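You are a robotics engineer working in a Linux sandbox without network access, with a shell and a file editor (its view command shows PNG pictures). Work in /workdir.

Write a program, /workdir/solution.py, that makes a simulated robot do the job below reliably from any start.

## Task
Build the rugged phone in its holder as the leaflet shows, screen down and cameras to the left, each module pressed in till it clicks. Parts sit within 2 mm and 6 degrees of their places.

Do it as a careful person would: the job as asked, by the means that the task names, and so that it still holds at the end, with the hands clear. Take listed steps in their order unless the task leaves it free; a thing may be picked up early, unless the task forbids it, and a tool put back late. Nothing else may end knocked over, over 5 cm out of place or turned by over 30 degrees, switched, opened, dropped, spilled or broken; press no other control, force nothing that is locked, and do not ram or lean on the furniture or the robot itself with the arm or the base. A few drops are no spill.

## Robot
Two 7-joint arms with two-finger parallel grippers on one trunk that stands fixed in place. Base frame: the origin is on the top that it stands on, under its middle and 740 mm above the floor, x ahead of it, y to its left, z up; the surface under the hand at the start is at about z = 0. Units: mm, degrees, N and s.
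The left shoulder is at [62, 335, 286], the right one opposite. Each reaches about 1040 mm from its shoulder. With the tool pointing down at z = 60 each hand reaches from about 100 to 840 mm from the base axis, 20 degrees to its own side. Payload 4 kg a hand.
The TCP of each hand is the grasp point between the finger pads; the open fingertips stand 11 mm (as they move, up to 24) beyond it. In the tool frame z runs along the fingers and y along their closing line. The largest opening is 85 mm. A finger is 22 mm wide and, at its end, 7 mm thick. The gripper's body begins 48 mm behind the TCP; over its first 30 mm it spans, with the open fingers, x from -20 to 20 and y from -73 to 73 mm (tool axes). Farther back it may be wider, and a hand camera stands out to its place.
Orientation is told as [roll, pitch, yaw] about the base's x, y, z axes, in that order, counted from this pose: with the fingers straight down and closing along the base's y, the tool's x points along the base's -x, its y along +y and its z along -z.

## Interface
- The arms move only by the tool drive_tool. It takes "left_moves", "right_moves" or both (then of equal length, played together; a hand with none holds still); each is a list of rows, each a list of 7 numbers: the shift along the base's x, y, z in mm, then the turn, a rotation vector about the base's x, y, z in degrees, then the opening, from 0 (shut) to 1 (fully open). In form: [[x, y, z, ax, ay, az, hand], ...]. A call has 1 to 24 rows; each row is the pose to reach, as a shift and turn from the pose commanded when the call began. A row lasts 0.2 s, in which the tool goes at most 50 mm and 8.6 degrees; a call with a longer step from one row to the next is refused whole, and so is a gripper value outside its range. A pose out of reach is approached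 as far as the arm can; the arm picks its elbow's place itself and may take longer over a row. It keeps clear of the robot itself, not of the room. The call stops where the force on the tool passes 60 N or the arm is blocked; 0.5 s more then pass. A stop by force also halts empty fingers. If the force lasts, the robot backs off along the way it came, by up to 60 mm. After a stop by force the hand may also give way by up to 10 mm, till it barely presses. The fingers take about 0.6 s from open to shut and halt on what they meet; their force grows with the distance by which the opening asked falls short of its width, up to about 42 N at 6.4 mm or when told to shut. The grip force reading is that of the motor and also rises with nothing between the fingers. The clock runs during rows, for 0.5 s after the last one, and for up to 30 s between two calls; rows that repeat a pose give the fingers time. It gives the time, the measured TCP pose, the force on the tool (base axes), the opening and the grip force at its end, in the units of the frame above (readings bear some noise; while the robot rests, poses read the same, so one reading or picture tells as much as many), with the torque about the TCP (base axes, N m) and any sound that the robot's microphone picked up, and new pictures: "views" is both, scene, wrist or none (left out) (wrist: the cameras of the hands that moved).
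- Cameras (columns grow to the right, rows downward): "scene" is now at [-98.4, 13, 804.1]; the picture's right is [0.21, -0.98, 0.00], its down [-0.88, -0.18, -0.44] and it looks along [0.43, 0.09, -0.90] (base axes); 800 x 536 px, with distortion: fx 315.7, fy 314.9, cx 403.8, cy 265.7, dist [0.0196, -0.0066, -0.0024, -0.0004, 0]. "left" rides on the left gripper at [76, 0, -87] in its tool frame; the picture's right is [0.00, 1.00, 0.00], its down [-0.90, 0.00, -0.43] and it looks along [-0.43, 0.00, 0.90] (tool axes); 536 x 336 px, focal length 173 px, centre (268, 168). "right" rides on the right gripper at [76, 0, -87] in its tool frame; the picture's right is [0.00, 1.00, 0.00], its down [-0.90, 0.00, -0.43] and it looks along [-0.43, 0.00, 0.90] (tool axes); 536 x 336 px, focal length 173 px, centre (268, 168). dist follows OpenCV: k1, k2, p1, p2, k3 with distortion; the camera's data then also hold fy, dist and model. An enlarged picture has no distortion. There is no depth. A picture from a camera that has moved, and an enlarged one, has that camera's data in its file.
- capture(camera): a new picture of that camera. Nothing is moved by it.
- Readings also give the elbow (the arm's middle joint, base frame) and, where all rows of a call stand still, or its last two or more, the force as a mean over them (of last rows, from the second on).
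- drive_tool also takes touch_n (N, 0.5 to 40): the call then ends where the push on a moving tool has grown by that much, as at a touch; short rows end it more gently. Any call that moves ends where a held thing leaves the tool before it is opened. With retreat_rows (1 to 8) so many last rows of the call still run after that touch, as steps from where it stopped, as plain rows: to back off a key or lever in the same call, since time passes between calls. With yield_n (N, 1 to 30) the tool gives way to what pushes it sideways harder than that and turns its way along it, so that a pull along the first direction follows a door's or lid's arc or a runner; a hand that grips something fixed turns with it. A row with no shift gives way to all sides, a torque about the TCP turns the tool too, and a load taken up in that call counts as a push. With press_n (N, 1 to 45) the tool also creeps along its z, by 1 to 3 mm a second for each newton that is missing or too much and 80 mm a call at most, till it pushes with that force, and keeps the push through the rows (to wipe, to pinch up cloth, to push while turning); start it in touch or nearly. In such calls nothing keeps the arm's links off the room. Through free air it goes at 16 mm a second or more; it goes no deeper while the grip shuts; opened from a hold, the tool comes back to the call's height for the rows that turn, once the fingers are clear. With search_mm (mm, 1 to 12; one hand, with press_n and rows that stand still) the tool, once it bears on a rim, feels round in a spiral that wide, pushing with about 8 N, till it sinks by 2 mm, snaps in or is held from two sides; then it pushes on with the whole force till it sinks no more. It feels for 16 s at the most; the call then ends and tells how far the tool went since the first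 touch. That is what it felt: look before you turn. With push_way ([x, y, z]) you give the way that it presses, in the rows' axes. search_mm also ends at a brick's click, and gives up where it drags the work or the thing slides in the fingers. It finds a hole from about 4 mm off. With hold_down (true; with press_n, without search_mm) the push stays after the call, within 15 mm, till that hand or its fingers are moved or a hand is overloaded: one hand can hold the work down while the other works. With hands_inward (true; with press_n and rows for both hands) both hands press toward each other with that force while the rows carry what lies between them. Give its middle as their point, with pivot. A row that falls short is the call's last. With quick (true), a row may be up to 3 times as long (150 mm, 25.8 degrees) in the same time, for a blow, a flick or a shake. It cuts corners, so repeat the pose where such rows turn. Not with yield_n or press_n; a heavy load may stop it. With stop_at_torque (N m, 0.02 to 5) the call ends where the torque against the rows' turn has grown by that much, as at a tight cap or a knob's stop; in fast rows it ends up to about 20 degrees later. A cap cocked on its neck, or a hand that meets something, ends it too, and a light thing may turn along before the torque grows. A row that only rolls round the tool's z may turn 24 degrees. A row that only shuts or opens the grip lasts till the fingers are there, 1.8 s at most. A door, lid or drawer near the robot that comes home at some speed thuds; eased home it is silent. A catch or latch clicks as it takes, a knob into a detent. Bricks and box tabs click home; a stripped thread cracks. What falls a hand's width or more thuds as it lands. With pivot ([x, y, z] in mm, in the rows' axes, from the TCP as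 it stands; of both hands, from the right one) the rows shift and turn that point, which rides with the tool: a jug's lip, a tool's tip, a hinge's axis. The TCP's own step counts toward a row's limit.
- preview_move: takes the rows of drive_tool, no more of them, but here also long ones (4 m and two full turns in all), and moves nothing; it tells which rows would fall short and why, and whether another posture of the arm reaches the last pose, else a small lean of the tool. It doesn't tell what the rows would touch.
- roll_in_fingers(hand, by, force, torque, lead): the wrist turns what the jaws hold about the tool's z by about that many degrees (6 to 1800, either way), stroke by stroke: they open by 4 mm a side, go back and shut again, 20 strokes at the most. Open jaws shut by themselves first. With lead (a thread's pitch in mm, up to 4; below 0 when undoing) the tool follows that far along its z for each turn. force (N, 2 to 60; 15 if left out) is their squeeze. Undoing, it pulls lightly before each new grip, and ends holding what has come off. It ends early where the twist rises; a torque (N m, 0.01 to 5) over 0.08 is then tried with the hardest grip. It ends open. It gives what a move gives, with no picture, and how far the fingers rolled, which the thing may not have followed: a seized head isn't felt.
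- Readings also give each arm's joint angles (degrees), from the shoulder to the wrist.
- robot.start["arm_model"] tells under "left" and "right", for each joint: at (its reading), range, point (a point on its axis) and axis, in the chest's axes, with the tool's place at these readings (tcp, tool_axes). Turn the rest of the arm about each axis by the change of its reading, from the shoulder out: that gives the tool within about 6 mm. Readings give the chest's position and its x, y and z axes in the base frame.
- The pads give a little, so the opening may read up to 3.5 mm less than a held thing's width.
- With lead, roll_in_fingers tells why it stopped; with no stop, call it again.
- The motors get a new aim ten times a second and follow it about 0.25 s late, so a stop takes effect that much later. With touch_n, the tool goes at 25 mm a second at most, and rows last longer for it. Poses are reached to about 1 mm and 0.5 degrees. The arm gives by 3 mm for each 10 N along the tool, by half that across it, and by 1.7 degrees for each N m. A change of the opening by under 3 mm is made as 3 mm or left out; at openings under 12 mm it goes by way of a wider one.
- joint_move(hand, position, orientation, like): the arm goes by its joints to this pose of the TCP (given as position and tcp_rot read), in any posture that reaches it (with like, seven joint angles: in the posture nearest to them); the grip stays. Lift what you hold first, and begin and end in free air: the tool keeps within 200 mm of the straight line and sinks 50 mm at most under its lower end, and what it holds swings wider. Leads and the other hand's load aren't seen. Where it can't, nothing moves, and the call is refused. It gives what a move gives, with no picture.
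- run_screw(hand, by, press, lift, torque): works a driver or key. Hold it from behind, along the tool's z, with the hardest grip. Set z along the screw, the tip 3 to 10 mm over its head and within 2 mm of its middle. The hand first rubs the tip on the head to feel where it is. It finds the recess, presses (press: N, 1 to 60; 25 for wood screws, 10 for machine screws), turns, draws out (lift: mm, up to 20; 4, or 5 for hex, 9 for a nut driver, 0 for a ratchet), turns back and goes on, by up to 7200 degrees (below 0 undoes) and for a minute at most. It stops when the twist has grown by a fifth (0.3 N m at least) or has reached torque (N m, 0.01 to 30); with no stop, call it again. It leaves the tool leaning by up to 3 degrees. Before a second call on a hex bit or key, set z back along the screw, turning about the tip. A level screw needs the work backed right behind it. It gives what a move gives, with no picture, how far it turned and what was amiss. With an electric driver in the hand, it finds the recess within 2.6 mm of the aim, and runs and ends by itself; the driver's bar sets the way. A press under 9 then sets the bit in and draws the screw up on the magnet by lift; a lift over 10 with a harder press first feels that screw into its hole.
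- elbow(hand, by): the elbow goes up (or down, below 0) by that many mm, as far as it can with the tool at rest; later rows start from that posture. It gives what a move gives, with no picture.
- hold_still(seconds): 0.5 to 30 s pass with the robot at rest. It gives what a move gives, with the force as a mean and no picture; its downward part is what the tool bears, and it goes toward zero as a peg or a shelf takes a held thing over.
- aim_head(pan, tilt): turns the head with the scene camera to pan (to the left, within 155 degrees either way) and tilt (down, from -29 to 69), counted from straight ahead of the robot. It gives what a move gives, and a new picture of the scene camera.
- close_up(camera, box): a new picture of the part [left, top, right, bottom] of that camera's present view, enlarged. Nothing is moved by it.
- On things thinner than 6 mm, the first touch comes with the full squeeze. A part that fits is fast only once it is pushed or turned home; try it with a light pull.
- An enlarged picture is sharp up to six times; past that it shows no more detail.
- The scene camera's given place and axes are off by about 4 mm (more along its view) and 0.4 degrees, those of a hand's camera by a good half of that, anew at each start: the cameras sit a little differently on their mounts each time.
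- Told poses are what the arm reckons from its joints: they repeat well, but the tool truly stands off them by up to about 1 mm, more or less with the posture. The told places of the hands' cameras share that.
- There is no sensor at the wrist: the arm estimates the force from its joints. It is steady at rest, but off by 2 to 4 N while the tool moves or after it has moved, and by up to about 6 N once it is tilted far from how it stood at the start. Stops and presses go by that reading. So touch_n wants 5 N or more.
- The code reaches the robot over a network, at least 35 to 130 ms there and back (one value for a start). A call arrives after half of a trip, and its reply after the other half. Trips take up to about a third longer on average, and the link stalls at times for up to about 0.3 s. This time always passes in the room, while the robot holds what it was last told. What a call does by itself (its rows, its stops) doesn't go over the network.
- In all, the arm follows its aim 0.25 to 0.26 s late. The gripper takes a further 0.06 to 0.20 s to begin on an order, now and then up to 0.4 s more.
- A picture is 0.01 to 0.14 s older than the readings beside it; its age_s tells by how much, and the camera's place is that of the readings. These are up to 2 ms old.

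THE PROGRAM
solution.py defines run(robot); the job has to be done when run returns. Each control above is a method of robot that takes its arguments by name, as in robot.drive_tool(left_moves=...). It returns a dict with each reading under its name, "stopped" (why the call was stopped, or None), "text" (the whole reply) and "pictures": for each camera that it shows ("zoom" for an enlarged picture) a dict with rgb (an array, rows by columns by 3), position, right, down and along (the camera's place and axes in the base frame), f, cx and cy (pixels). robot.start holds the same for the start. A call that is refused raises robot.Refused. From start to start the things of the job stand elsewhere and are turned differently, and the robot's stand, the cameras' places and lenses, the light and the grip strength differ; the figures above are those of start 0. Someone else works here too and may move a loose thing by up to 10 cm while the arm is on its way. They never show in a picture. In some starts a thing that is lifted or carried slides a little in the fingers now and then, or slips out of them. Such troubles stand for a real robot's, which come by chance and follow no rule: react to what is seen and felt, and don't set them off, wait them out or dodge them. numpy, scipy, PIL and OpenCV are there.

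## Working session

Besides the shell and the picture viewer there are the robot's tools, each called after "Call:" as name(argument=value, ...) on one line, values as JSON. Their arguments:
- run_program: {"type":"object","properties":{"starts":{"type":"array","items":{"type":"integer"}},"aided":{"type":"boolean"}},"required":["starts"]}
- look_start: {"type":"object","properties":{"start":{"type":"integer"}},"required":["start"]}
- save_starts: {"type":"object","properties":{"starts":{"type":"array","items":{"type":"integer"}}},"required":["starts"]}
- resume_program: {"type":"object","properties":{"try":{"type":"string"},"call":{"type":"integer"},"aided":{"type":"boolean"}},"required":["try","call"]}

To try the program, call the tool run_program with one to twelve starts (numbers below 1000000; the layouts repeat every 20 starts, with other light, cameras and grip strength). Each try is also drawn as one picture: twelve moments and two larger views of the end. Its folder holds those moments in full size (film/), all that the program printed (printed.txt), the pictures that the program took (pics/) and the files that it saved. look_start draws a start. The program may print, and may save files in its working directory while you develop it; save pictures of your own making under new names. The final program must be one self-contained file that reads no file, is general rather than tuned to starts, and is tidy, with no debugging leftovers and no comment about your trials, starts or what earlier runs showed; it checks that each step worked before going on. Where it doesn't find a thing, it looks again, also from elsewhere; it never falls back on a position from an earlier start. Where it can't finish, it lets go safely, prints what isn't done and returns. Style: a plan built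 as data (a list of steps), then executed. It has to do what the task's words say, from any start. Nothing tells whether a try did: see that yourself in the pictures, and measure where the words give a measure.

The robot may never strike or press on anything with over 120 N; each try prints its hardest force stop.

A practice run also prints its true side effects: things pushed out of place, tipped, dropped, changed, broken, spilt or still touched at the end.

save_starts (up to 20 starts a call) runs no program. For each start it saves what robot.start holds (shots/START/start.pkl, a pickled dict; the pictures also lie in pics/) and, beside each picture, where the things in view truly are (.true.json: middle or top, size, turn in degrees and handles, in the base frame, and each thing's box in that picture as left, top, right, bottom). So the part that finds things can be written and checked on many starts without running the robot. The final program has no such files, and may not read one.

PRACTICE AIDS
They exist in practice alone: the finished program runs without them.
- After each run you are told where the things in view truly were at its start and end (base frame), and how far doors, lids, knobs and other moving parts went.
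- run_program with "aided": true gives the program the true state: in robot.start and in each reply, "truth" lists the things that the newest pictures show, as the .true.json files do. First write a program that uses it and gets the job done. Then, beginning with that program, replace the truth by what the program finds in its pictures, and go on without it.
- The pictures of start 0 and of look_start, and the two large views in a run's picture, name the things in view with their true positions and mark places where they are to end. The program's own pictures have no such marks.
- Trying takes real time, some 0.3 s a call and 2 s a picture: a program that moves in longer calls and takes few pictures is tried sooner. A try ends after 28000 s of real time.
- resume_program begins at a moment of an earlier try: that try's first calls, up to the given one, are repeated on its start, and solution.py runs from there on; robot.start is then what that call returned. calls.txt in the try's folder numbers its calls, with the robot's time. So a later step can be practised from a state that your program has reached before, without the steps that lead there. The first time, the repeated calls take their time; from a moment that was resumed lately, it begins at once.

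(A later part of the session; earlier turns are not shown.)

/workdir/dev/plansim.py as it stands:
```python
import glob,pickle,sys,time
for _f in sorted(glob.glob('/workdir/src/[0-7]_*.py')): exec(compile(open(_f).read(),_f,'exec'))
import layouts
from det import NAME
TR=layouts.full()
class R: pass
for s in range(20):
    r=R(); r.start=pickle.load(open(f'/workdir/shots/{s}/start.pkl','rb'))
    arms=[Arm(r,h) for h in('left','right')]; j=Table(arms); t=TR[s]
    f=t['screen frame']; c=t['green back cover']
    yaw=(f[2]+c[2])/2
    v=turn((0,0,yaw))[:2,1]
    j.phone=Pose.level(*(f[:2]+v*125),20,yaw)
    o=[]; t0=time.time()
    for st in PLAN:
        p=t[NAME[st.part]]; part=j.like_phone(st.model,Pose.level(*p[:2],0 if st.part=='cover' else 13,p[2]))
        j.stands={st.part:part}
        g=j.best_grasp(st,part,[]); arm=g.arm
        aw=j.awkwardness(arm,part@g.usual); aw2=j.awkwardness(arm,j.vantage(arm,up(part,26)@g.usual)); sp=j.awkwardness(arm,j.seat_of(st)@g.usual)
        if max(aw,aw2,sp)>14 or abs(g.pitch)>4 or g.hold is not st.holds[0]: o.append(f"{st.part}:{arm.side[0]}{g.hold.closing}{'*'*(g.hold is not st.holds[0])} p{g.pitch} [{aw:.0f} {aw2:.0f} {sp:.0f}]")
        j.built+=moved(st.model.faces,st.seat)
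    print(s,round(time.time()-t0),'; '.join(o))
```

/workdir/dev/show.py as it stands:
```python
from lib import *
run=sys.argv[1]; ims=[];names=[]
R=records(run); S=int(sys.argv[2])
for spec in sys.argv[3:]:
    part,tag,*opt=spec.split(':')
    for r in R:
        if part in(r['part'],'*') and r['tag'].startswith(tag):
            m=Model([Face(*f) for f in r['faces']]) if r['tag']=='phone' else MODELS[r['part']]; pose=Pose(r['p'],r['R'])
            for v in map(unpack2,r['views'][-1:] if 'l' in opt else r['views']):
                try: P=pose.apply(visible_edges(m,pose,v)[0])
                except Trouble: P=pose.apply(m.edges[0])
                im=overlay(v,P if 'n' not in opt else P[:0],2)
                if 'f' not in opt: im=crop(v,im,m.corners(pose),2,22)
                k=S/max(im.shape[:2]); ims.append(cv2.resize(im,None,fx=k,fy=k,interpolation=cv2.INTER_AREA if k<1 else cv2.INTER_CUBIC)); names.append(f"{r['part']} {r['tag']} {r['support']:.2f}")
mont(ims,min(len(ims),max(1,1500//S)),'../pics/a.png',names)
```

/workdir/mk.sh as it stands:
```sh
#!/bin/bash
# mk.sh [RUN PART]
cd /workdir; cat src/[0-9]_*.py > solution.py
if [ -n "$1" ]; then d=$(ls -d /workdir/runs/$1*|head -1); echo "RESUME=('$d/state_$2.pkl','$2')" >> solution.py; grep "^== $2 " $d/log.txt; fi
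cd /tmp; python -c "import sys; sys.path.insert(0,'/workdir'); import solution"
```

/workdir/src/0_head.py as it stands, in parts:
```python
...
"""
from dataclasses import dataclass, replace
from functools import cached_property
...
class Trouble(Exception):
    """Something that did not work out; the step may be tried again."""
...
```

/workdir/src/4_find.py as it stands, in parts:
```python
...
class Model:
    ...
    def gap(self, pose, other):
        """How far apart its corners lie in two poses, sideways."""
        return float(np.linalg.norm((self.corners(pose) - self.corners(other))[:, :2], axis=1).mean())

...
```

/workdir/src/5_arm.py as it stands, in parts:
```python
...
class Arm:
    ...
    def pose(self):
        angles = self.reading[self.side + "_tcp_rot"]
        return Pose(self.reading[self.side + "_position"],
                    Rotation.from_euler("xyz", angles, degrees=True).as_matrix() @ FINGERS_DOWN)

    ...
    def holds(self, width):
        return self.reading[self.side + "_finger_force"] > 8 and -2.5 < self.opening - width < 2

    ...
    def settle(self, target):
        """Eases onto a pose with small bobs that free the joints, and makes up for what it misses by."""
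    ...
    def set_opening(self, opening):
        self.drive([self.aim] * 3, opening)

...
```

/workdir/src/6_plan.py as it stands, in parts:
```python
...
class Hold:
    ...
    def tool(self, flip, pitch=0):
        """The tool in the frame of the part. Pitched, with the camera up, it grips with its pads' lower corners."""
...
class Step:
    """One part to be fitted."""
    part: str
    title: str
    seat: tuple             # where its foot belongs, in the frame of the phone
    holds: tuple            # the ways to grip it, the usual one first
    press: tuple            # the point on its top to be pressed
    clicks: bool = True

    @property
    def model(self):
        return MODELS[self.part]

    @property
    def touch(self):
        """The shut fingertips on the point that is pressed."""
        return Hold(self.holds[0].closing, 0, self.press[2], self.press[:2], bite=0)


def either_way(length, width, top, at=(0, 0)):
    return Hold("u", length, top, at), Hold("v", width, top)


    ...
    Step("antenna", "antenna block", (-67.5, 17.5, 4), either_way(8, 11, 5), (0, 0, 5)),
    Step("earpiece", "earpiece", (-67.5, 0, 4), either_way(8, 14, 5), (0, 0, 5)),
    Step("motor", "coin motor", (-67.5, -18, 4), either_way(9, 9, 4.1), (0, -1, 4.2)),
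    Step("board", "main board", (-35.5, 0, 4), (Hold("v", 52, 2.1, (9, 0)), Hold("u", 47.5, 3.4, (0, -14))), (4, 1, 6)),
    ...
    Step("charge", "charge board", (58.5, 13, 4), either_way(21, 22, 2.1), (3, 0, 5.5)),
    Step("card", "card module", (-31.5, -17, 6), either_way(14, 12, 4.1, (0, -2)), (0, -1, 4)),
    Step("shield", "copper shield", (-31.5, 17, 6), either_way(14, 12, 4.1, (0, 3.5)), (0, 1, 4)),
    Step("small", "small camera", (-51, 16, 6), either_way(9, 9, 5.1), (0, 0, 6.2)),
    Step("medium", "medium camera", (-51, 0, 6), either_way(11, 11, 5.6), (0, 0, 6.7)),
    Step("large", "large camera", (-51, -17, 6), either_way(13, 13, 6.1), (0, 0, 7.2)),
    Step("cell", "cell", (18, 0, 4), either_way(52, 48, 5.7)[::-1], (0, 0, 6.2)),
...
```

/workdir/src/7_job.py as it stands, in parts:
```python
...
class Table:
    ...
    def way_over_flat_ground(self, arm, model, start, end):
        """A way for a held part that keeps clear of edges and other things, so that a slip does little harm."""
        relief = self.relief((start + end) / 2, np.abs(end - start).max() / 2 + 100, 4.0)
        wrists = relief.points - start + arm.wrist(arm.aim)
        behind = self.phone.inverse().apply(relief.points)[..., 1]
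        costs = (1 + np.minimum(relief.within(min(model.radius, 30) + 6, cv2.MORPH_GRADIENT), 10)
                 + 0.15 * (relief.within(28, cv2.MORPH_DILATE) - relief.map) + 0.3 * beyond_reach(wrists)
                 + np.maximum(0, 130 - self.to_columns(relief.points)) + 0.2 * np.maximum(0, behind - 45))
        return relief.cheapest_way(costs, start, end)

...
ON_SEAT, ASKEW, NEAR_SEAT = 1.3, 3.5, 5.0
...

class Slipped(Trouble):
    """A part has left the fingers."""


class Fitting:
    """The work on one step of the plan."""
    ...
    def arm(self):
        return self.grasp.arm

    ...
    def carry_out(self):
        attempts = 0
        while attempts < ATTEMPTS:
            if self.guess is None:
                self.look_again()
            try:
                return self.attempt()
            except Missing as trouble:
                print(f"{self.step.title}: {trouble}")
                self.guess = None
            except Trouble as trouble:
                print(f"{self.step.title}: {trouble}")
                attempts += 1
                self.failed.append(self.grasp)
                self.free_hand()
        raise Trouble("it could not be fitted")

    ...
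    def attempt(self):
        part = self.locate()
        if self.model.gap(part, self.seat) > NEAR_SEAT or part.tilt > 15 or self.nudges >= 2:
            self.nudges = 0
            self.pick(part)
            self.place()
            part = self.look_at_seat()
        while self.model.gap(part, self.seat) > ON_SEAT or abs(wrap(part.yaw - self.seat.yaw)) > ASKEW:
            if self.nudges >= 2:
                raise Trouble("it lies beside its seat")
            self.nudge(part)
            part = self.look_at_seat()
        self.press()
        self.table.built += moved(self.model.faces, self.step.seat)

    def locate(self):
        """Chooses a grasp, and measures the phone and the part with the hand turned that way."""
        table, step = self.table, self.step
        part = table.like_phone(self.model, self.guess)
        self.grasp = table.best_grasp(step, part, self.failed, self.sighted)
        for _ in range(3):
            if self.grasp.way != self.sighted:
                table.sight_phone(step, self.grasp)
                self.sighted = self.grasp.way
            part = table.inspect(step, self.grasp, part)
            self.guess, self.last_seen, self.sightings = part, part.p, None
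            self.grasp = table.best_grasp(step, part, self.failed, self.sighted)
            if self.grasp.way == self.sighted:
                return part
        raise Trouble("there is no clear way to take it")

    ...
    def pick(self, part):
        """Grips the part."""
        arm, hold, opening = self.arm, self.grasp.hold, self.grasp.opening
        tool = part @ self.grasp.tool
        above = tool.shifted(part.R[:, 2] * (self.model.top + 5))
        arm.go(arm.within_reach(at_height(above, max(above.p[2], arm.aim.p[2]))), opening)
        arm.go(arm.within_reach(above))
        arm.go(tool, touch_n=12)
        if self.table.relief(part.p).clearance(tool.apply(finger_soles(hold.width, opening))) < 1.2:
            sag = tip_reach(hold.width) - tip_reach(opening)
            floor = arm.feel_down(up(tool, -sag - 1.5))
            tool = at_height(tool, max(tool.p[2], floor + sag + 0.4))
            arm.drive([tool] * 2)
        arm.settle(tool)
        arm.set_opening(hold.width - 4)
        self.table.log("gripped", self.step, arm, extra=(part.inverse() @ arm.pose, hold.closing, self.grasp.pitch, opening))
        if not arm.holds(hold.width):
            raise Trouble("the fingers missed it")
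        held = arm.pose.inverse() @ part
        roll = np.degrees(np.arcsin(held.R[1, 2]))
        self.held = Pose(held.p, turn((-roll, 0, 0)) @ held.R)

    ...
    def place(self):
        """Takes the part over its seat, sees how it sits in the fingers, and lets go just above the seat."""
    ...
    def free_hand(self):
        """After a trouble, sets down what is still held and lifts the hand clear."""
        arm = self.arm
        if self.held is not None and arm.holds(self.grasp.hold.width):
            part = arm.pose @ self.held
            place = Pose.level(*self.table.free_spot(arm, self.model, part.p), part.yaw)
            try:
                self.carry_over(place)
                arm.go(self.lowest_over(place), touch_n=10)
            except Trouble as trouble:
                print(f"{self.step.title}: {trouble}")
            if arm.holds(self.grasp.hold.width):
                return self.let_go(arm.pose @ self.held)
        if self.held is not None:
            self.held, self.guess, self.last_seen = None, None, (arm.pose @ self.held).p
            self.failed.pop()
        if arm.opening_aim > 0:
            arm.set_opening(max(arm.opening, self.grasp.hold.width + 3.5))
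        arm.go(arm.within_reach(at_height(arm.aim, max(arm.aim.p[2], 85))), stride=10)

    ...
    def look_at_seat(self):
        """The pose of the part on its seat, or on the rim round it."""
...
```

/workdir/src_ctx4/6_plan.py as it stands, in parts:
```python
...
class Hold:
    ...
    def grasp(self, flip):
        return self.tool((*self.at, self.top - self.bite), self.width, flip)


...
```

View /workdir/pics/a.png

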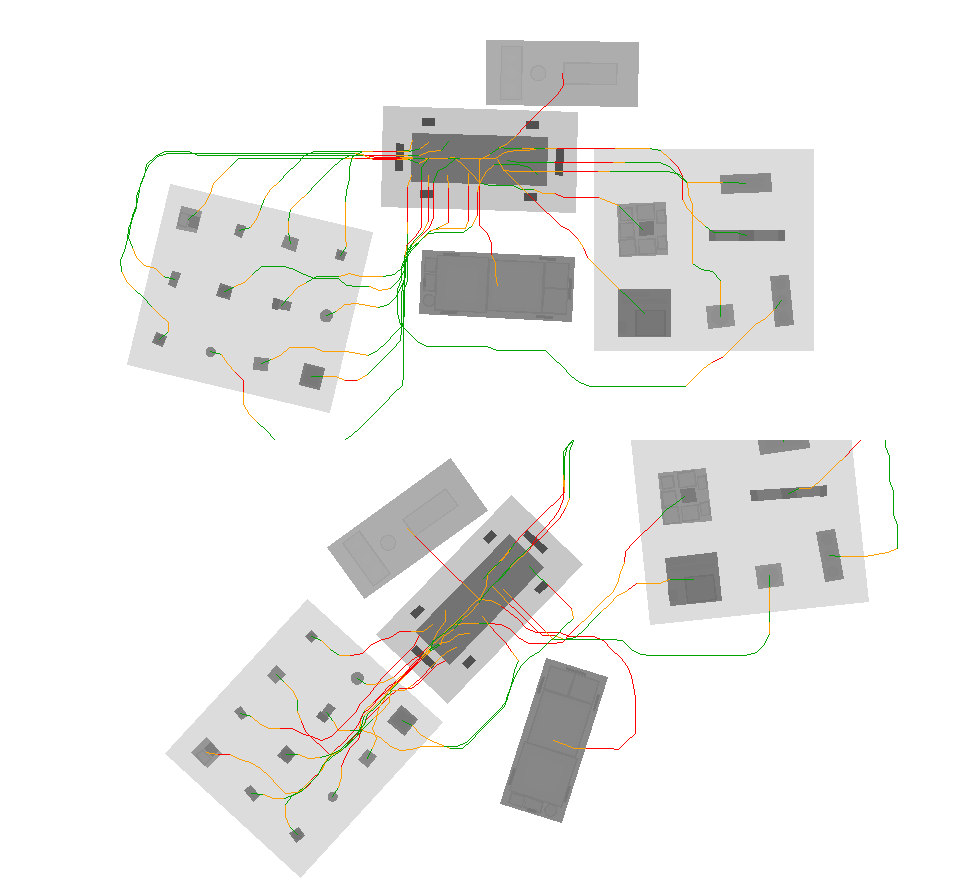

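```bash
cd /workdir && sed -i 's/costs = (1 + np.minimum(relief.within(min(model.radius, 30) + 6, cv2.MORPH_GRADIENT), 10)/costs = (1 + 0.4 * np.minimum(relief.within(min(model.radius, 30) + 6, cv2.MORPH_GRADIENT), 10)/; s/+ 0.15 \* (relief.within(28/+ 0.08 * (relief.within(28/' src/7_job.py && ./mk.sh && cd dev && sed -i "s/c=t\['green back cover'\]/c=t.setdefault('green back cover',f+(200,0,0))/; s/f=t\['screen frame'\]/f=t.get('screen frame',np.array([250,0,-90.]))/; s/for st in PLAN:/for st in [x for x in PLAN if x.part not in('cover','frame')]:/" plansim.py && python plansim.py
```

```text
0 3 
1 2 motor:lu p-8 [4 4 3]; speaker:ru p0 [10 28 3]; charge:lu p-8 [13 12 3]; card:lu p-18 [4 4 2]; large:lu p0 [4 17 4]; link:lv p8 [6 10 4]
2 2 grip:rv p0 [5 14 2]; window:lu p0 [20 20 1]
3 3 antenna:lv* p0 [97 53 5]; earpiece:lv* p0 [36 3 5]; charge:lu p-13 [74 64 9]; shield:lv* p0 [95 51 5]; small:ru p-24 [55 33 6]; large:lv* p8 [34 4 6]; link:lv p0 [33 4 6]; reader:lv p0 [32 4 5]
4 2 
5 2 antenna:ru p-30 [34 32 3]; charge:ru p-30 [38 32 5]; shield:ru p-30 [42 40 3]; small:ru p-30 [45 41 3]; link:lv p0 [46 3 1]; reader:ru* p-8 [5 6 2]; window:ru p-8 [4 4 2]
6 2 grip:rv p0 [50 6 2]
7 2 motor:lu p-8 [4 10 3]; speaker:ru p-8 [25 65 4]; charge:lu p8 [8 4 3]; card:lu p-18 [4 4 2]; link:rv p13 [6 6 3]
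8 3 grip:lv p0 [24 4 2]; window:lu p0 [12 22 1]
9 3 antenna:ru p-8 [52 45 27]; earpiece:rv* p13 [25 20 3]; motor:rv* p8 [1 2 3]; speaker:rv* p-8 [1 2 3]; charge:rv* p-4 [92 59 3]; shield:lu p-24 [24 17 1]; small:lu p-18 [20 15 2]; medium:lv* p-13 [7 22 1]; large:lu p-8 [32 5 2]; link:rv p0 [15 9 3]
10 2 antenna:ru p8 [7 5 1]; shield:lu p0 [15 9 3]
11 2 window:ru p-8 [7 4 1]
12 2 motor:lu p-8 [4 4 2]
13 2 shield:lu p8 [8 4 1]; medium:ru p0 [5 29 1]
14 3 antenna:lv* p-8 [21 27 4]; earpiece:lu p-4 [81 38 5]; motor:ru p13 [42 18 4]; speaker:ru p-4 [10 35 4]; charge:lu p0 [103 83 3]; card:lu p-18 [9 8 3]; small:lu p-8 [4 13 4]; medium:lu p0 [67 65 11]; large:ru p24 [7 5 3]
15 3 charge:lu p18 [3 2 2]
16 2 antenna:lu p0 [51 19 2]; earpiece:lu p0 [33 3 2]; board:rv p0 [16 3 1]; charge:lu p30 [44 41 2]; shield:lu p0 [28 3 1]; grip:rv p0 [28 15 1]
17 2 motor:lu p-18 [4 3 2]; medium:lu p-13 [4 27 2]; large:lu p-8 [4 4 3]
18 3 motor:lu p-8 [4 4 3]; charge:lu p0 [11 19 9]; card:lu p-18 [4 4 2]; large:lu p-8 [4 5 3]; link:rv p8 [6 5 4]
19 3 
```

Call:
run_program(starts=[0,1,3,9])

```text
start 0: the program ran to its end; ended at 1224 s after 886 calls; force stops 0; side effects: none; picture: runs/022_start0/film.png
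truly, at the start (base frame, mm): screen frame middle [247.0, -41.0, 16.0], turned -91.0 degrees; antenna block middle [302.0, 216.0, 16.0], turned -111.0 degrees; main board middle [304.0, -188.0, 16.0], turned -88.0 degrees; charge board middle [314.0, 267.0, 16.0], turned -99.0 degrees; loudspeaker middle [157.0, 144.0, 16.0], turned -102.0 degrees; copper shield middle [290.0, 165.0, 15.0], turned -106.0 degrees; card module middle [169.0, 195.0, 15.0], turned -98.0 degrees; large camera middle [241.0, 231.0, 17.0], turned -105.0 degrees; medium camera middle [193.0, 296.0, 16.0], turned -111.0 degrees; small camera middle [277.0, 115.0, 16.0], turned -103.0 degrees; phone cell middle [220.0, -189.0, 17.0], turned -90.0 degrees; charging coil middle [218.0, -265.0, 14.0], turned -87.0 degrees; red power link middle [228.0, 174.0, 17.0], turned -104.0 degrees; orange bridge ribbon middle [298.0, -292.0, 17.0], turned -91.0 degrees; green back cover middle [460.0, -107.0, 7.0], turned -91.0 degrees; camera window middle [233.0, -327.0, 15.0], turned -85.0 degrees
truly, at the end (base frame, mm): screen frame middle [373.0, -20.0, 23.0], turned -90.0 degrees; antenna block middle [391.0, 47.0, 27.0], turned -90.0 degrees; main board middle [373.0, 15.0, 27.0], turned -90.0 degrees; charge board middle [386.0, -79.0, 27.0], turned -87.0 degrees; copper shield middle [390.0, 11.0, 28.0], turned -90.0 degrees; small camera middle [389.0, 30.0, 29.0], turned -90.0 degrees; orange bridge ribbon middle [385.0, -39.0, 29.0], turned -90.0 degrees; green back cover middle [373.0, -20.0, 31.0], turned -90.0 degrees; camera window middle [373.0, 31.0, 38.0], turned -90.0 degrees; fingerprint reader middle [373.0, 4.0, 38.0], turned -109.0 degrees; orange finger grip middle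 [373.0, -48.0, 38.0], turned -90.0 degrees

start 1: the program ran to its end; ended at 1259 s after 854 calls; force stops 0; side effects: none; picture: runs/022_start1/film.png
truly, at the start (base frame, mm): screen frame middle [240.0, 130.0, 16.0], turned -67.0 degrees; earpiece middle [274.0, 520.0, 16.0], turned -108.0 degrees; antenna block middle [324.0, 457.0, 16.0], turned -108.0 degrees; main board middle [349.0, -25.0, 16.0], turned -95.0 degrees; charge board middle [334.0, 508.0, 16.0], turned -97.0 degrees; loudspeaker middle [183.0, 379.0, 16.0], turned -100.0 degrees; copper shield middle [314.0, 406.0, 15.0], turned -103.0 degrees; large camera middle [264.0, 469.0, 17.0], turned -102.0 degrees; small camera middle [304.0, 355.0, 16.0], turned -101.0 degrees; phone cell middle [265.0, -17.0, 17.0], turned -96.0 degrees; charging coil middle [254.0, -92.0, 14.0], turned -93.0 degrees; red power link middle [252.0, 412.0, 17.0], turned -102.0 degrees; orange bridge ribbon middle [331.0, -128.0, 17.0], turned -97.0 degrees; green back cover middle [464.0, 255.0, 7.0], turned -73.0 degrees; camera window middle [262.0, -155.0, 15.0], turned -91.0 degrees; fingerprint reader middle [243.0, 367.0, 15.0], turned -107.0 degrees
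truly, at the end (base frame, mm): screen frame middle [373.0, 180.0, 23.0], turned -90.0 degrees; earpiece middle [373.0, 248.0, 27.0], turned -90.0 degrees; main board middle [373.0, 216.0, 27.0], turned -90.0 degrees; charge board middle [386.0, 122.0, 27.0], turned -91.0 degrees; copper shield middle [390.0, 212.0, 28.0], turned -90.0 degrees; large camera middle [356.0, 231.0, 29.0], turned -89.0 degrees; small camera middle [389.0, 231.0, 29.0], turned -90.0 degrees; phone cell middle [373.0, 162.0, 28.0], turned -90.0 degrees; red power link middle [359.0, 191.0, 29.0], turned -89.0 degrees; green back cover middle [373.0, 180.0, 31.0], turned -90.0 degrees; camera window middle [373.0, 231.0, 38.0], turned -90.0 degrees; fingerprint reader middle [373.0, 204.0, 38.0], turned -104.0 degrees; orange finger grip middle [373.0, 152.0, 38.0], turned -90.0 degrees

start 3: the program ran to its end; ended at 1182 s after 786 calls; force stops 0; side effects: none; picture: runs/022_start3/film.png
truly, at the start (base frame, mm): screen frame middle [186.0, 244.0, 16.0], turned -81.0 degrees; vibration coin motor middle [309.0, 474.0, 15.0], turned -86.0 degrees; earpiece middle [363.0, 535.0, 16.0], turned -89.0 degrees; antenna block middle [432.0, 492.0, 16.0], turned -89.0 degrees; main board middle [290.0, -32.0, 16.0], turned -118.0 degrees; charge board middle [424.0, 544.0, 16.0], turned -77.0 degrees; loudspeaker middle [324.0, 371.0, 16.0], turned -80.0 degrees; copper shield middle [439.0, 441.0, 15.0], turned -84.0 degrees; card module middle [317.0, 423.0, 15.0], turned -76.0 degrees; large camera middle [371.0, 483.0, 17.0], turned -83.0 degrees; medium camera middle [302.0, 526.0, 16.0], turned -89.0 degrees; small camera middle [447.0, 389.0,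 16.0], turned -81.0 degrees; phone cell middle [216.0, 9.0, 17.0], turned -120.0 degrees; charging coil middle [176.0, -55.0, 14.0], turned -117.0 degrees; red power link middle [379.0, 426.0, 17.0], turned -82.0 degrees; orange bridge ribbon middle [232.0, -119.0, 17.0], turned -121.0 degrees
truly, at the end (base frame, mm): screen frame middle [323.0, 180.0, 23.0], turned -90.0 degrees; vibration coin motor middle [305.0, 247.0, 26.0], turned -83.0 degrees; earpiece middle [323.0, 247.0, 27.0], turned -89.0 degrees; antenna block middle [341.0, 247.0, 27.0], turned -90.0 degrees; charge board middle [336.0, 121.0, 27.0], turned -90.0 degrees; loudspeaker middle [310.0, 121.0, 27.0], turned -90.0 degrees; copper shield middle [340.0, 211.0, 28.0], turned -90.0 degrees; card module middle [306.0, 211.0, 28.0], turned -90.0 degrees; large camera middle [306.0, 231.0, 29.0], turned -90.0 degrees; medium camera middle [323.0, 231.0, 29.0], turned -90.0 degrees; small camera middle [339.0, 231.0, 29.0], turned -91.0 degrees; red power link middle [309.0, 190.0, 29.0], turned -90.0 degrees; green back cover middle [323.0, 180.0, 31.0], turned -90.0 degrees; camera window middle [323.0, 231.0, 38.0], turned -90.0 degrees; fingerprint reader middle [323.0, 204.0, 38.0], turned -86.0 degrees; orange finger grip middle [323.0, 152.0, 38.0], turned -90.0 degrees

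start 9: the program ran to its end; ended at 1204 s after 848 calls; force stops 0; side effects: none; picture: runs/022_start9/film.png
truly, at the start (base frame, mm): screen frame middle [138.0, -111.0, 16.0], turned -17.0 degrees; earpiece middle [82.0, 192.0, 16.0], turned -50.0 degrees; antenna block middle [162.0, 202.0, 16.0], turned -49.0 degrees; main board middle [382.0, -242.0, 16.0], turned -83.0 degrees; charge board middle [124.0, 237.0, 16.0], turned -38.0 degrees; loudspeaker middle [156.0, 41.0, 16.0], turned -41.0 degrees; copper shield middle [201.0, 167.0, 15.0], turned -44.0 degrees; card module middle [117.0, 76.0, 15.0], turned -37.0 degrees; large camera middle [121.0, 156.0, 17.0], turned -44.0 degrees; medium camera middle [40.0, 146.0, 16.0], turned -50.0 degrees; small camera middle [239.0, 132.0, 16.0], turned -42.0 degrees; phone cell middle [298.0, -250.0, 17.0], turned -85.0 degrees; charging coil middle [302.0, -326.0, 14.0], turned -82.0 degrees; red power link middle [163.0, 117.0, 17.0], turned -43.0 degrees; orange bridge ribbon middle [385.0, -346.0, 17.0], turned -86.0 degrees; green back cover middle [350.0, 35.0, 7.0], turned -55.0 degrees
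truly, at the end (base frame, mm): screen frame middle [278.0, -33.0, 23.0], turned -45.0 degrees; main board middle [253.0, -8.0, 27.0], turned -45.0 degrees; orange bridge ribbon middle [299.0, -37.0, 29.0], turned -45.0 degrees; green back cover middle [278.0, -33.0, 31.0], turned -45.0 degrees; camera window middle [242.0, 3.0, 38.0], turned -45.0 degrees; fingerprint reader middle [261.0, -16.0, 38.0], turned -49.0 degrees; orange finger grip middle [298.0, -53.0, 38.0], turned -45.0 degrees
```

```bash
cd /workdir; python dev/sum.py 022; grep -h "gripped" runs/022*/log.txt | awk '$(NF-7)!="0" && $12!=0' | cut -c1-120 | head -20; grep -h "charge seated" runs/022*/log.txt | cut -c1-120
```

```text
## 022_start0 20 parts 19 snaps ['END real 1370']
   PRINT card module: it did not click
   PRINT card module: it did not click
   556 card seated r (354.8 10.4 27.00 y-85.7 t0.2) s=0.93 [0.27 -0.79 1.00 | -0.0 -0.2 4.3] 
## 022_start1 20 parts 19 snaps ['END real 1343']
   STOPPED 361.5 drive_tool [locate, inspect, go, follow, drive] head pan, tilt: [14.1, 57.9] [([193., 377.,  58.])]
   PRINT loudspeaker: the right arm did not finish a move: out of reach
   386 speaker second r (181.1 379.5 13.20 y-99.7 t0.7) s=0.58  
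   PRINT loudspeaker: what lies there is something else
   HITS speaker [(182, 378, 80, 0.82), (195, 431, 83, 0.47)]
   SLIP 1189.2 [attempt, place, carry_over, follow, drive][([193.,  83.,  35.])]
   HITS window [(192, 65, 91, 0.91), (175, 65, 91, 0.6), (208, 65, 91, 0.59), (209, 81, 176, 0.37)]
## 022_start3 20 parts 19 snaps ['END real 1286']
## 022_start9 20 parts 19 snaps ['END real 1373']
   211 earpiece in hand r (231.3 13.6 26.45 y-45.8 t5.6) s=0.93 [0.75 0.03 -0.13 | 0.4 -5.6 -0.5] 
   214 earpiece seated r (230.6 14.1 25.00 y-49.4 t0.3) s=0.89 [0.31 -0.44 1.00 | -0.1 0.3 -4.1] 
   PRINT charge board: the fingers missed it
   571 shield seated l (264.6 -3.0 27.00 y-44.8 t1.6) s=0.38 [0.48 -5.12 1.00 | -1.6 0.3 0.2] 
   PRINT copper shield: it has not landed on its seat
88 frame gripped l  [-0.15 0.30 15.10 | t0.1] v 0 74 w64.0 g20 F[2 2 1]
290 board gripped l  [8.64 0.25 18.60 | t0.1] v 0 62 w51.9 g19 F[1 0 0]
342 speaker gripped r  [0.23 1.61 26.00 | t4.1] u -4 31 w20.9 g20 F[1 1 0]
451 card gripped r  [0.60 -2.47 24.80 | t0.1] u 0 24 w14.0 g19 F[-1 -1  0]
546 card gripped r  [-0.05 -11.35 25.55 | t8.1] u -8 24 w14.0 g18 F[1 0 0]
608 shield gripped l  [0.20 3.34 23.90 | t0.0] u 0 24 w14.0 g19 F[0 1 0]
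713 medium gripped r  [0.05 0.07 25.00 | t0.2] u 0 21 w10.8 g23 F[1 0 0]
763 large gripped r  [0.31 0.02 26.90 | t0.3] u 0 23 w12.7 g22 F[-1 -1 -1]
829 cell gripped l  [0.42 -0.28 22.50 | t0.1] v 0 58 w48.0 g20 F[-1  1  1]
880 ribbon gripped r  [0.02 -0.24 27.80 | t0.2] v 0 19 w8.8 g30 F[-1  0 -1]
922 link gripped r  [-6.16 0.02 27.80 | t0.2] v 0 20 w9.9 g26 F[0 0 0]
972 coil gripped l  [-0.26 -1.94 22.60 | t0.1] u 0 36 w26.0 g20 F[0 0 2]
1132 reader gripped r  [-0.01 -0.31 24.70 | t0.1] v 0 22 w12.0 g21 F[0 0 0]
1188 window gripped l  [0.34 -0.18 25.20 | t0.1] u 0 24 w18.1 g20 F[1 1 0]
96 frame gripped r  [0.17 -0.16 14.20 | t0.1] v 0 74 w64.0 g16 F[0 1 2]
148 antenna gripped l  [-0.10 -0.10 25.10 | t0.2] u 0 18 w8.2 g35 F[1 1 1]
198 earpiece gripped l  [-0.00 -0.02 25.40 | t0.2] u 0 18 w8.2 g35 F[1 1 2]
255 motor gripped l  [0.05 3.23 24.90 | t8.1] u -8 19 w9.0 g32 F[2 0 1]
310 board gripped l  [9.10 0.21 18.20 | t0.1] v 0 62 w51.9 g17 F[2 0 1]
419 speaker gripped r  [0.24 0.34 25.50 | t0.5] u 0 31 w21.1 g21 F[1 2 1]
413 charge seated r (385.3 -79.1 25.00 y-87.0 t0.7) s=0.89 [0.20 0.15 1.00 | 0.4 0.6 3.0] 
504 charge seated l (386.1 122.1 25.00 y-91.0 t0.7) s=0.88 [-0.15 0.02 1.00 | 0.7 0.1 -1.0] 
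444 charge seated l (335.6 120.9 25.00 y-90.4 t1.9) s=0.92 [0.98 -0.18 1.00 | 1.5 1.1 -0.6] 
462 charge seated r (328.1 -66.0 25.00 y-42.5 t1.2) s=0.80 [0.20 -0.13 1.00 | -1.2 -0.2 2.7] 
```

```bash
cd /workdir && sed -n '/^== card/,/^== shield/p' runs/022_start0/log.txt | cut -c1-170; sed -n '/^== charge/,/^== card/p;/^== shield/,/^== small/p' runs/022_start9/log.txt | cut -c1-150; cd dev; python show.py 022_start9 360 shield:seated shield:second:l; cp ../pics/a.png ../pics/b.png; python show.py 022_start1 360 speaker:second:l speaker:seated; python -c "
import cv2,numpy as np
a=cv2.imread('../pics/a.png');b=cv2.imread('../pics/b.png');W=max(a.shape[1],b.shape[1])
cv2.imwrite('../pics/a.png',np.vstack([cv2.copyMakeBorder(x,0,0,0,W-x.shape[1],0) for x in (a,b)]))"
```

```text
== card call 283 real 479
430 card phone r (372.4 -20.0 19.76 y-89.9 t0.1) s=0.86  
437 card first r (168.7 193.4 13.00 y-96.2 t0.0) s=0.95  
438 card second r (168.7 193.5 12.78 y-98.0 t0.8) s=0.99  
451 card gripped r  [0.60 -2.47 24.80 | t0.1] u 0 24 w14.0 g19 F[-1 -1  0]
458 card in hand r (355.5 10.6 38.94 y-90.6 t2.2) s=0.97 [0.65 0.46 0.11 | 2.2 -0.1 -0.7] 
468 card down r  [-0.20 -0.25 0.01 | 0.1 -0.1 0.2] 1.72 w14.0 g18 F[-2  0  0]
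468 card in hand r (355.2 11.6 27.37 y-90.1 t0.6) s=0.97 [0.01 -0.05 -0.03 | -0.5 -0.1 0.0] 
470 card seated r (355.4 11.6 27.00 y-89.8 t0.4) s=0.99 [-0.12 -0.00 1.00 | 0.1 0.4 0.1] 
card press [0.6 0.1] 0.1:5 0.3:10 0.4:16 0.5:22 0.5:28 0.6:35 0.9:41 0.9:47 
PRINT card module: it did not click
497 card phone l (373.0 -19.9 20.63 y-90.0 t0.1) s=0.75  
499 card first l (355.4 11.9 26.00 y-89.9 t0.0) s=0.92  
500 card second l (355.9 11.8 27.62 y-89.6 t0.1) s=0.96  
card press [0.8 0.7] -0.3:5 -0.1:12 0.0:18 0.1:25 0.1:31 0.3:38 0.4:44 0.4:48 
PRINT card module: it did not click
530 card phone r (372.6 -20.8 19.66 y-90.0 t0.5) s=0.80  
533 card first r (355.5 11.1 26.05 y-89.6 t0.0) s=0.94  
534 card second r (355.5 11.1 25.86 y-88.1 t1.2) s=0.94  
546 card gripped r  [-0.05 -11.35 25.55 | t8.1] u -8 24 w14.0 g18 F[1 0 0]
548 card in hand r (355.2 10.9 39.28 y-90.7 t1.2) s=0.87 [-0.00 0.41 0.19 | 1.3 0.1 -0.7] 
553 card down r  [0.03 -0.16 -0.38 | 0.3 -0.2 0.2] 1.50 w14.0 g18 F[0 0 0]
553 card in hand r (355.6 10.2 27.80 y-90.3 t0.4) s=0.89 [-0.02 0.02 -0.05 | -0.3 -0.1 -0.1] 
556 card seated r (354.8 10.4 27.00 y-85.7 t0.2) s=0.93 [0.27 -0.79 1.00 | -0.0 -0.2 4.3] 
562 card seated r (355.0 10.5 27.00 y-89.8 t0.5) s=0.92 [0.24 -0.54 1.00 | 0.1 -0.5 0.2] 
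card press [-0.2 0.1] 0.4:8 0.6:12 0.8:18 1.9:23snap 2.0:29 
== shield call 400 real 647
== charge call 259 real 455
403 charge phone r (277.6 -33.4 20.07 y-45.2 t0.3) s=0.85  
410 charge first r (123.7 237.1 13.00 y-37.2 t0.0) s=0.57  
411 charge second r (123.7 237.2 12.94 y-38.2 t1.0) s=0.83  
423 charge gripped r  [0.60 0.73 25.50 | t4.1] v -4 32 w16.8 g2 F[-1  0  3]
PRINT charge board: the fingers missed it
429 charge first r (125.2 240.0 13.00 y-38.2 t0.0) s=0.58  
430 charge second r (125.0 240.2 12.48 y-39.3 t0.2) s=0.93  
440 charge gripped r  [6.91 -0.13 22.50 | t8.1] v -8 32 w22.0 g19 F[-2  1 -1]
450 charge in hand r (328.2 -67.0 41.94 y-45.5 t1.6) s=0.91 [0.69 -0.26 0.01 | -1.5 0.1 -0.4] 
459 charge down r  [-0.26 0.02 -0.17 | -0.1 -0.1 -0.2] 8.80 w22.0 g20 F[-2  2  1]
459 charge in hand r (327.7 -65.5 32.93 y-45.0 t0.4) s=0.90 [-0.01 -0.01 0.00 | -0.2 -0.0 0.0] 
462 charge seated r (328.1 -66.0 25.00 y-42.5 t1.2) s=0.80 [0.20 -0.13 1.00 | -1.2 -0.2 2.7] 
charge press [0.3 0.1] -0.8:8 -0.6:16 0.1:22snap 0.4:27 
== card call 315 real 540
== shield call 355 real 595
534 shield phone l (278.1 -33.4 20.15 y-45.1 t0.2) s=0.79  
540 shield first l (201.1 166.7 13.00 y-44.6 t0.0) s=0.94  
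542 shield second l (201.3 167.2 12.64 y-44.6 t0.5) s=1.00  
550 shield gripped l  [0.61 1.69 25.60 | t18.4] u -18 24 w14.0 g18 F[0 1 0]
557 shield in hand l (268.2 1.2 39.97 y-45.8 t0.9) s=0.96 [0.46 0.42 0.02 | -0.5 -0.9 -0.5] 
568 shield down l  [-0.16 0.69 -0.43 | -0.1 0.1 -0.0] 3.04 w14.0 g18 F[0 1 0]
568 shield in hand l (267.1 1.2 29.33 y-45.0 t0.3) s=0.98 [0.03 -0.07 0.01 | -0.2 -0.1 -0.1] 
571 shield seated l (264.6 -3.0 27.00 y-44.8 t1.6) s=0.38 [0.48 -5.12 1.00 | -1.6 0.3 0.2] 
PRINT copper shield: it has not landed on its seat
586 shield phone r (277.6 -33.2 20.39 y-44.8 t0.1) s=0.82  
589 shield first r (267.5 1.3 26.00 y-35.1 t0.0) s=0.78  
590 shield second r (267.6 1.5 26.65 y-32.1 t0.4) s=0.92  
598 shield seated r (267.9 1.2 27.00 y-44.4 t0.7) s=0.89 [0.38 0.56 1.00 | 0.7 -0.1 0.4] 
shield press [0.5 0.2] -0.2:5 0.1:12 0.3:16 1.6:22snap 1.8:29 
== small call 419 real 700
```

View /workdir/pics/a.png

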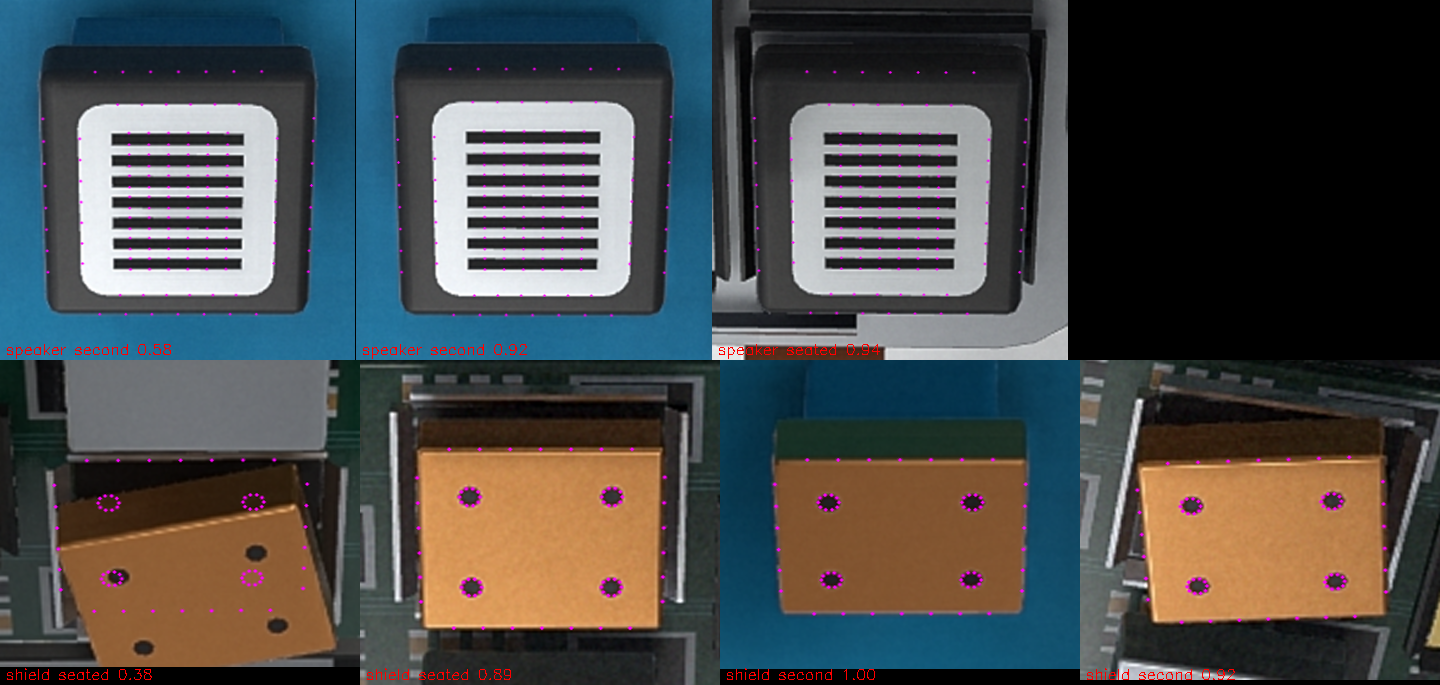

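```bash
cd /workdir && python - <<'E'
def sub(path, old, new, count=1):
    s=open(path).read()
    assert old in s, (path, old[:60])
    open(path,'w').write(s.replace(old,new,count))
L='src/6_plan.py'
sub(L,"either_way(8, 14, 5), (0, 0, 5))","either_way(8, 14, 5), (0, -3, 5))")
sub(L,"(0, -1, 4.2))","(0, -4.5, 4.2))")
sub(L,"(0, -2)), (0, -1, 4))","(0, -2)), (0, -3.5, 4))")
sub(L,"(0, 3.5)), (0, 1, 4))","(0, 3.5)), (0, 4.5, 4))")
sub(L,"(0, 0, 6.7))","(0, -3, 6.7))")
sub(L,"(0, 0, 7.2))","(0, -3, 7.2))")
sub(L,"# the point on its top to be pressed","# where the shut fingertips press its top, clear of its neighbours")
J='src/7_job.py'
sub(J,'''class Slipped(Trouble):
    """A part has left the fingers."""


''','')
sub(J,'''                attempts += 1
                self.failed.append(self.grasp)
''','''                attempts += 1
''')
sub(J,'''        part = self.locate()
        if self.model.gap(part, self.seat) > NEAR_SEAT or part.tilt > 15 or self.nudges >= 2:
            self.nudges = 0
            self.pick(part)
            self.place()
            part = self.look_at_seat()
''','''        with self.blaming_the_grasp():
            part = self.locate()
        if self.model.gap(part, self.seat) > NEAR_SEAT or part.tilt > 15 or self.nudges >= 2:
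            self.nudges = 0
            with self.blaming_the_grasp():
                self.pick(part)
                self.place()
            part = self.look_at_seat()
''')
sub(J,'''    def locate(self):''','''    @contextmanager
    def blaming_the_grasp(self):
        """Makes another grasp likelier next time, unless the part was missing or has only slipped."""
        try:
            yield
        except Trouble as trouble:
            if not isinstance(trouble, Missing) and (self.held is None or self.arm.holds(self.grasp.hold.width)):
                self.failed.append(self.grasp)
            raise

    def locate(self):''')
sub(J,"            self.failed.pop()\n","")
sub(J,'''        arm.settle(tool)
        arm.set_opening(hold.width - 4)
''','''        arm.settle(tool)
        if np.linalg.norm(arm.pose.p - tool.p) > 2:
            raise Trouble("the hand does not get down to it")
        arm.set_opening(hold.width - 4)
''')
sub('src/0_head.py',"from dataclasses","from contextlib import contextmanager\nfrom dataclasses")
E
./mk.sh
```

```text
(no output)
```

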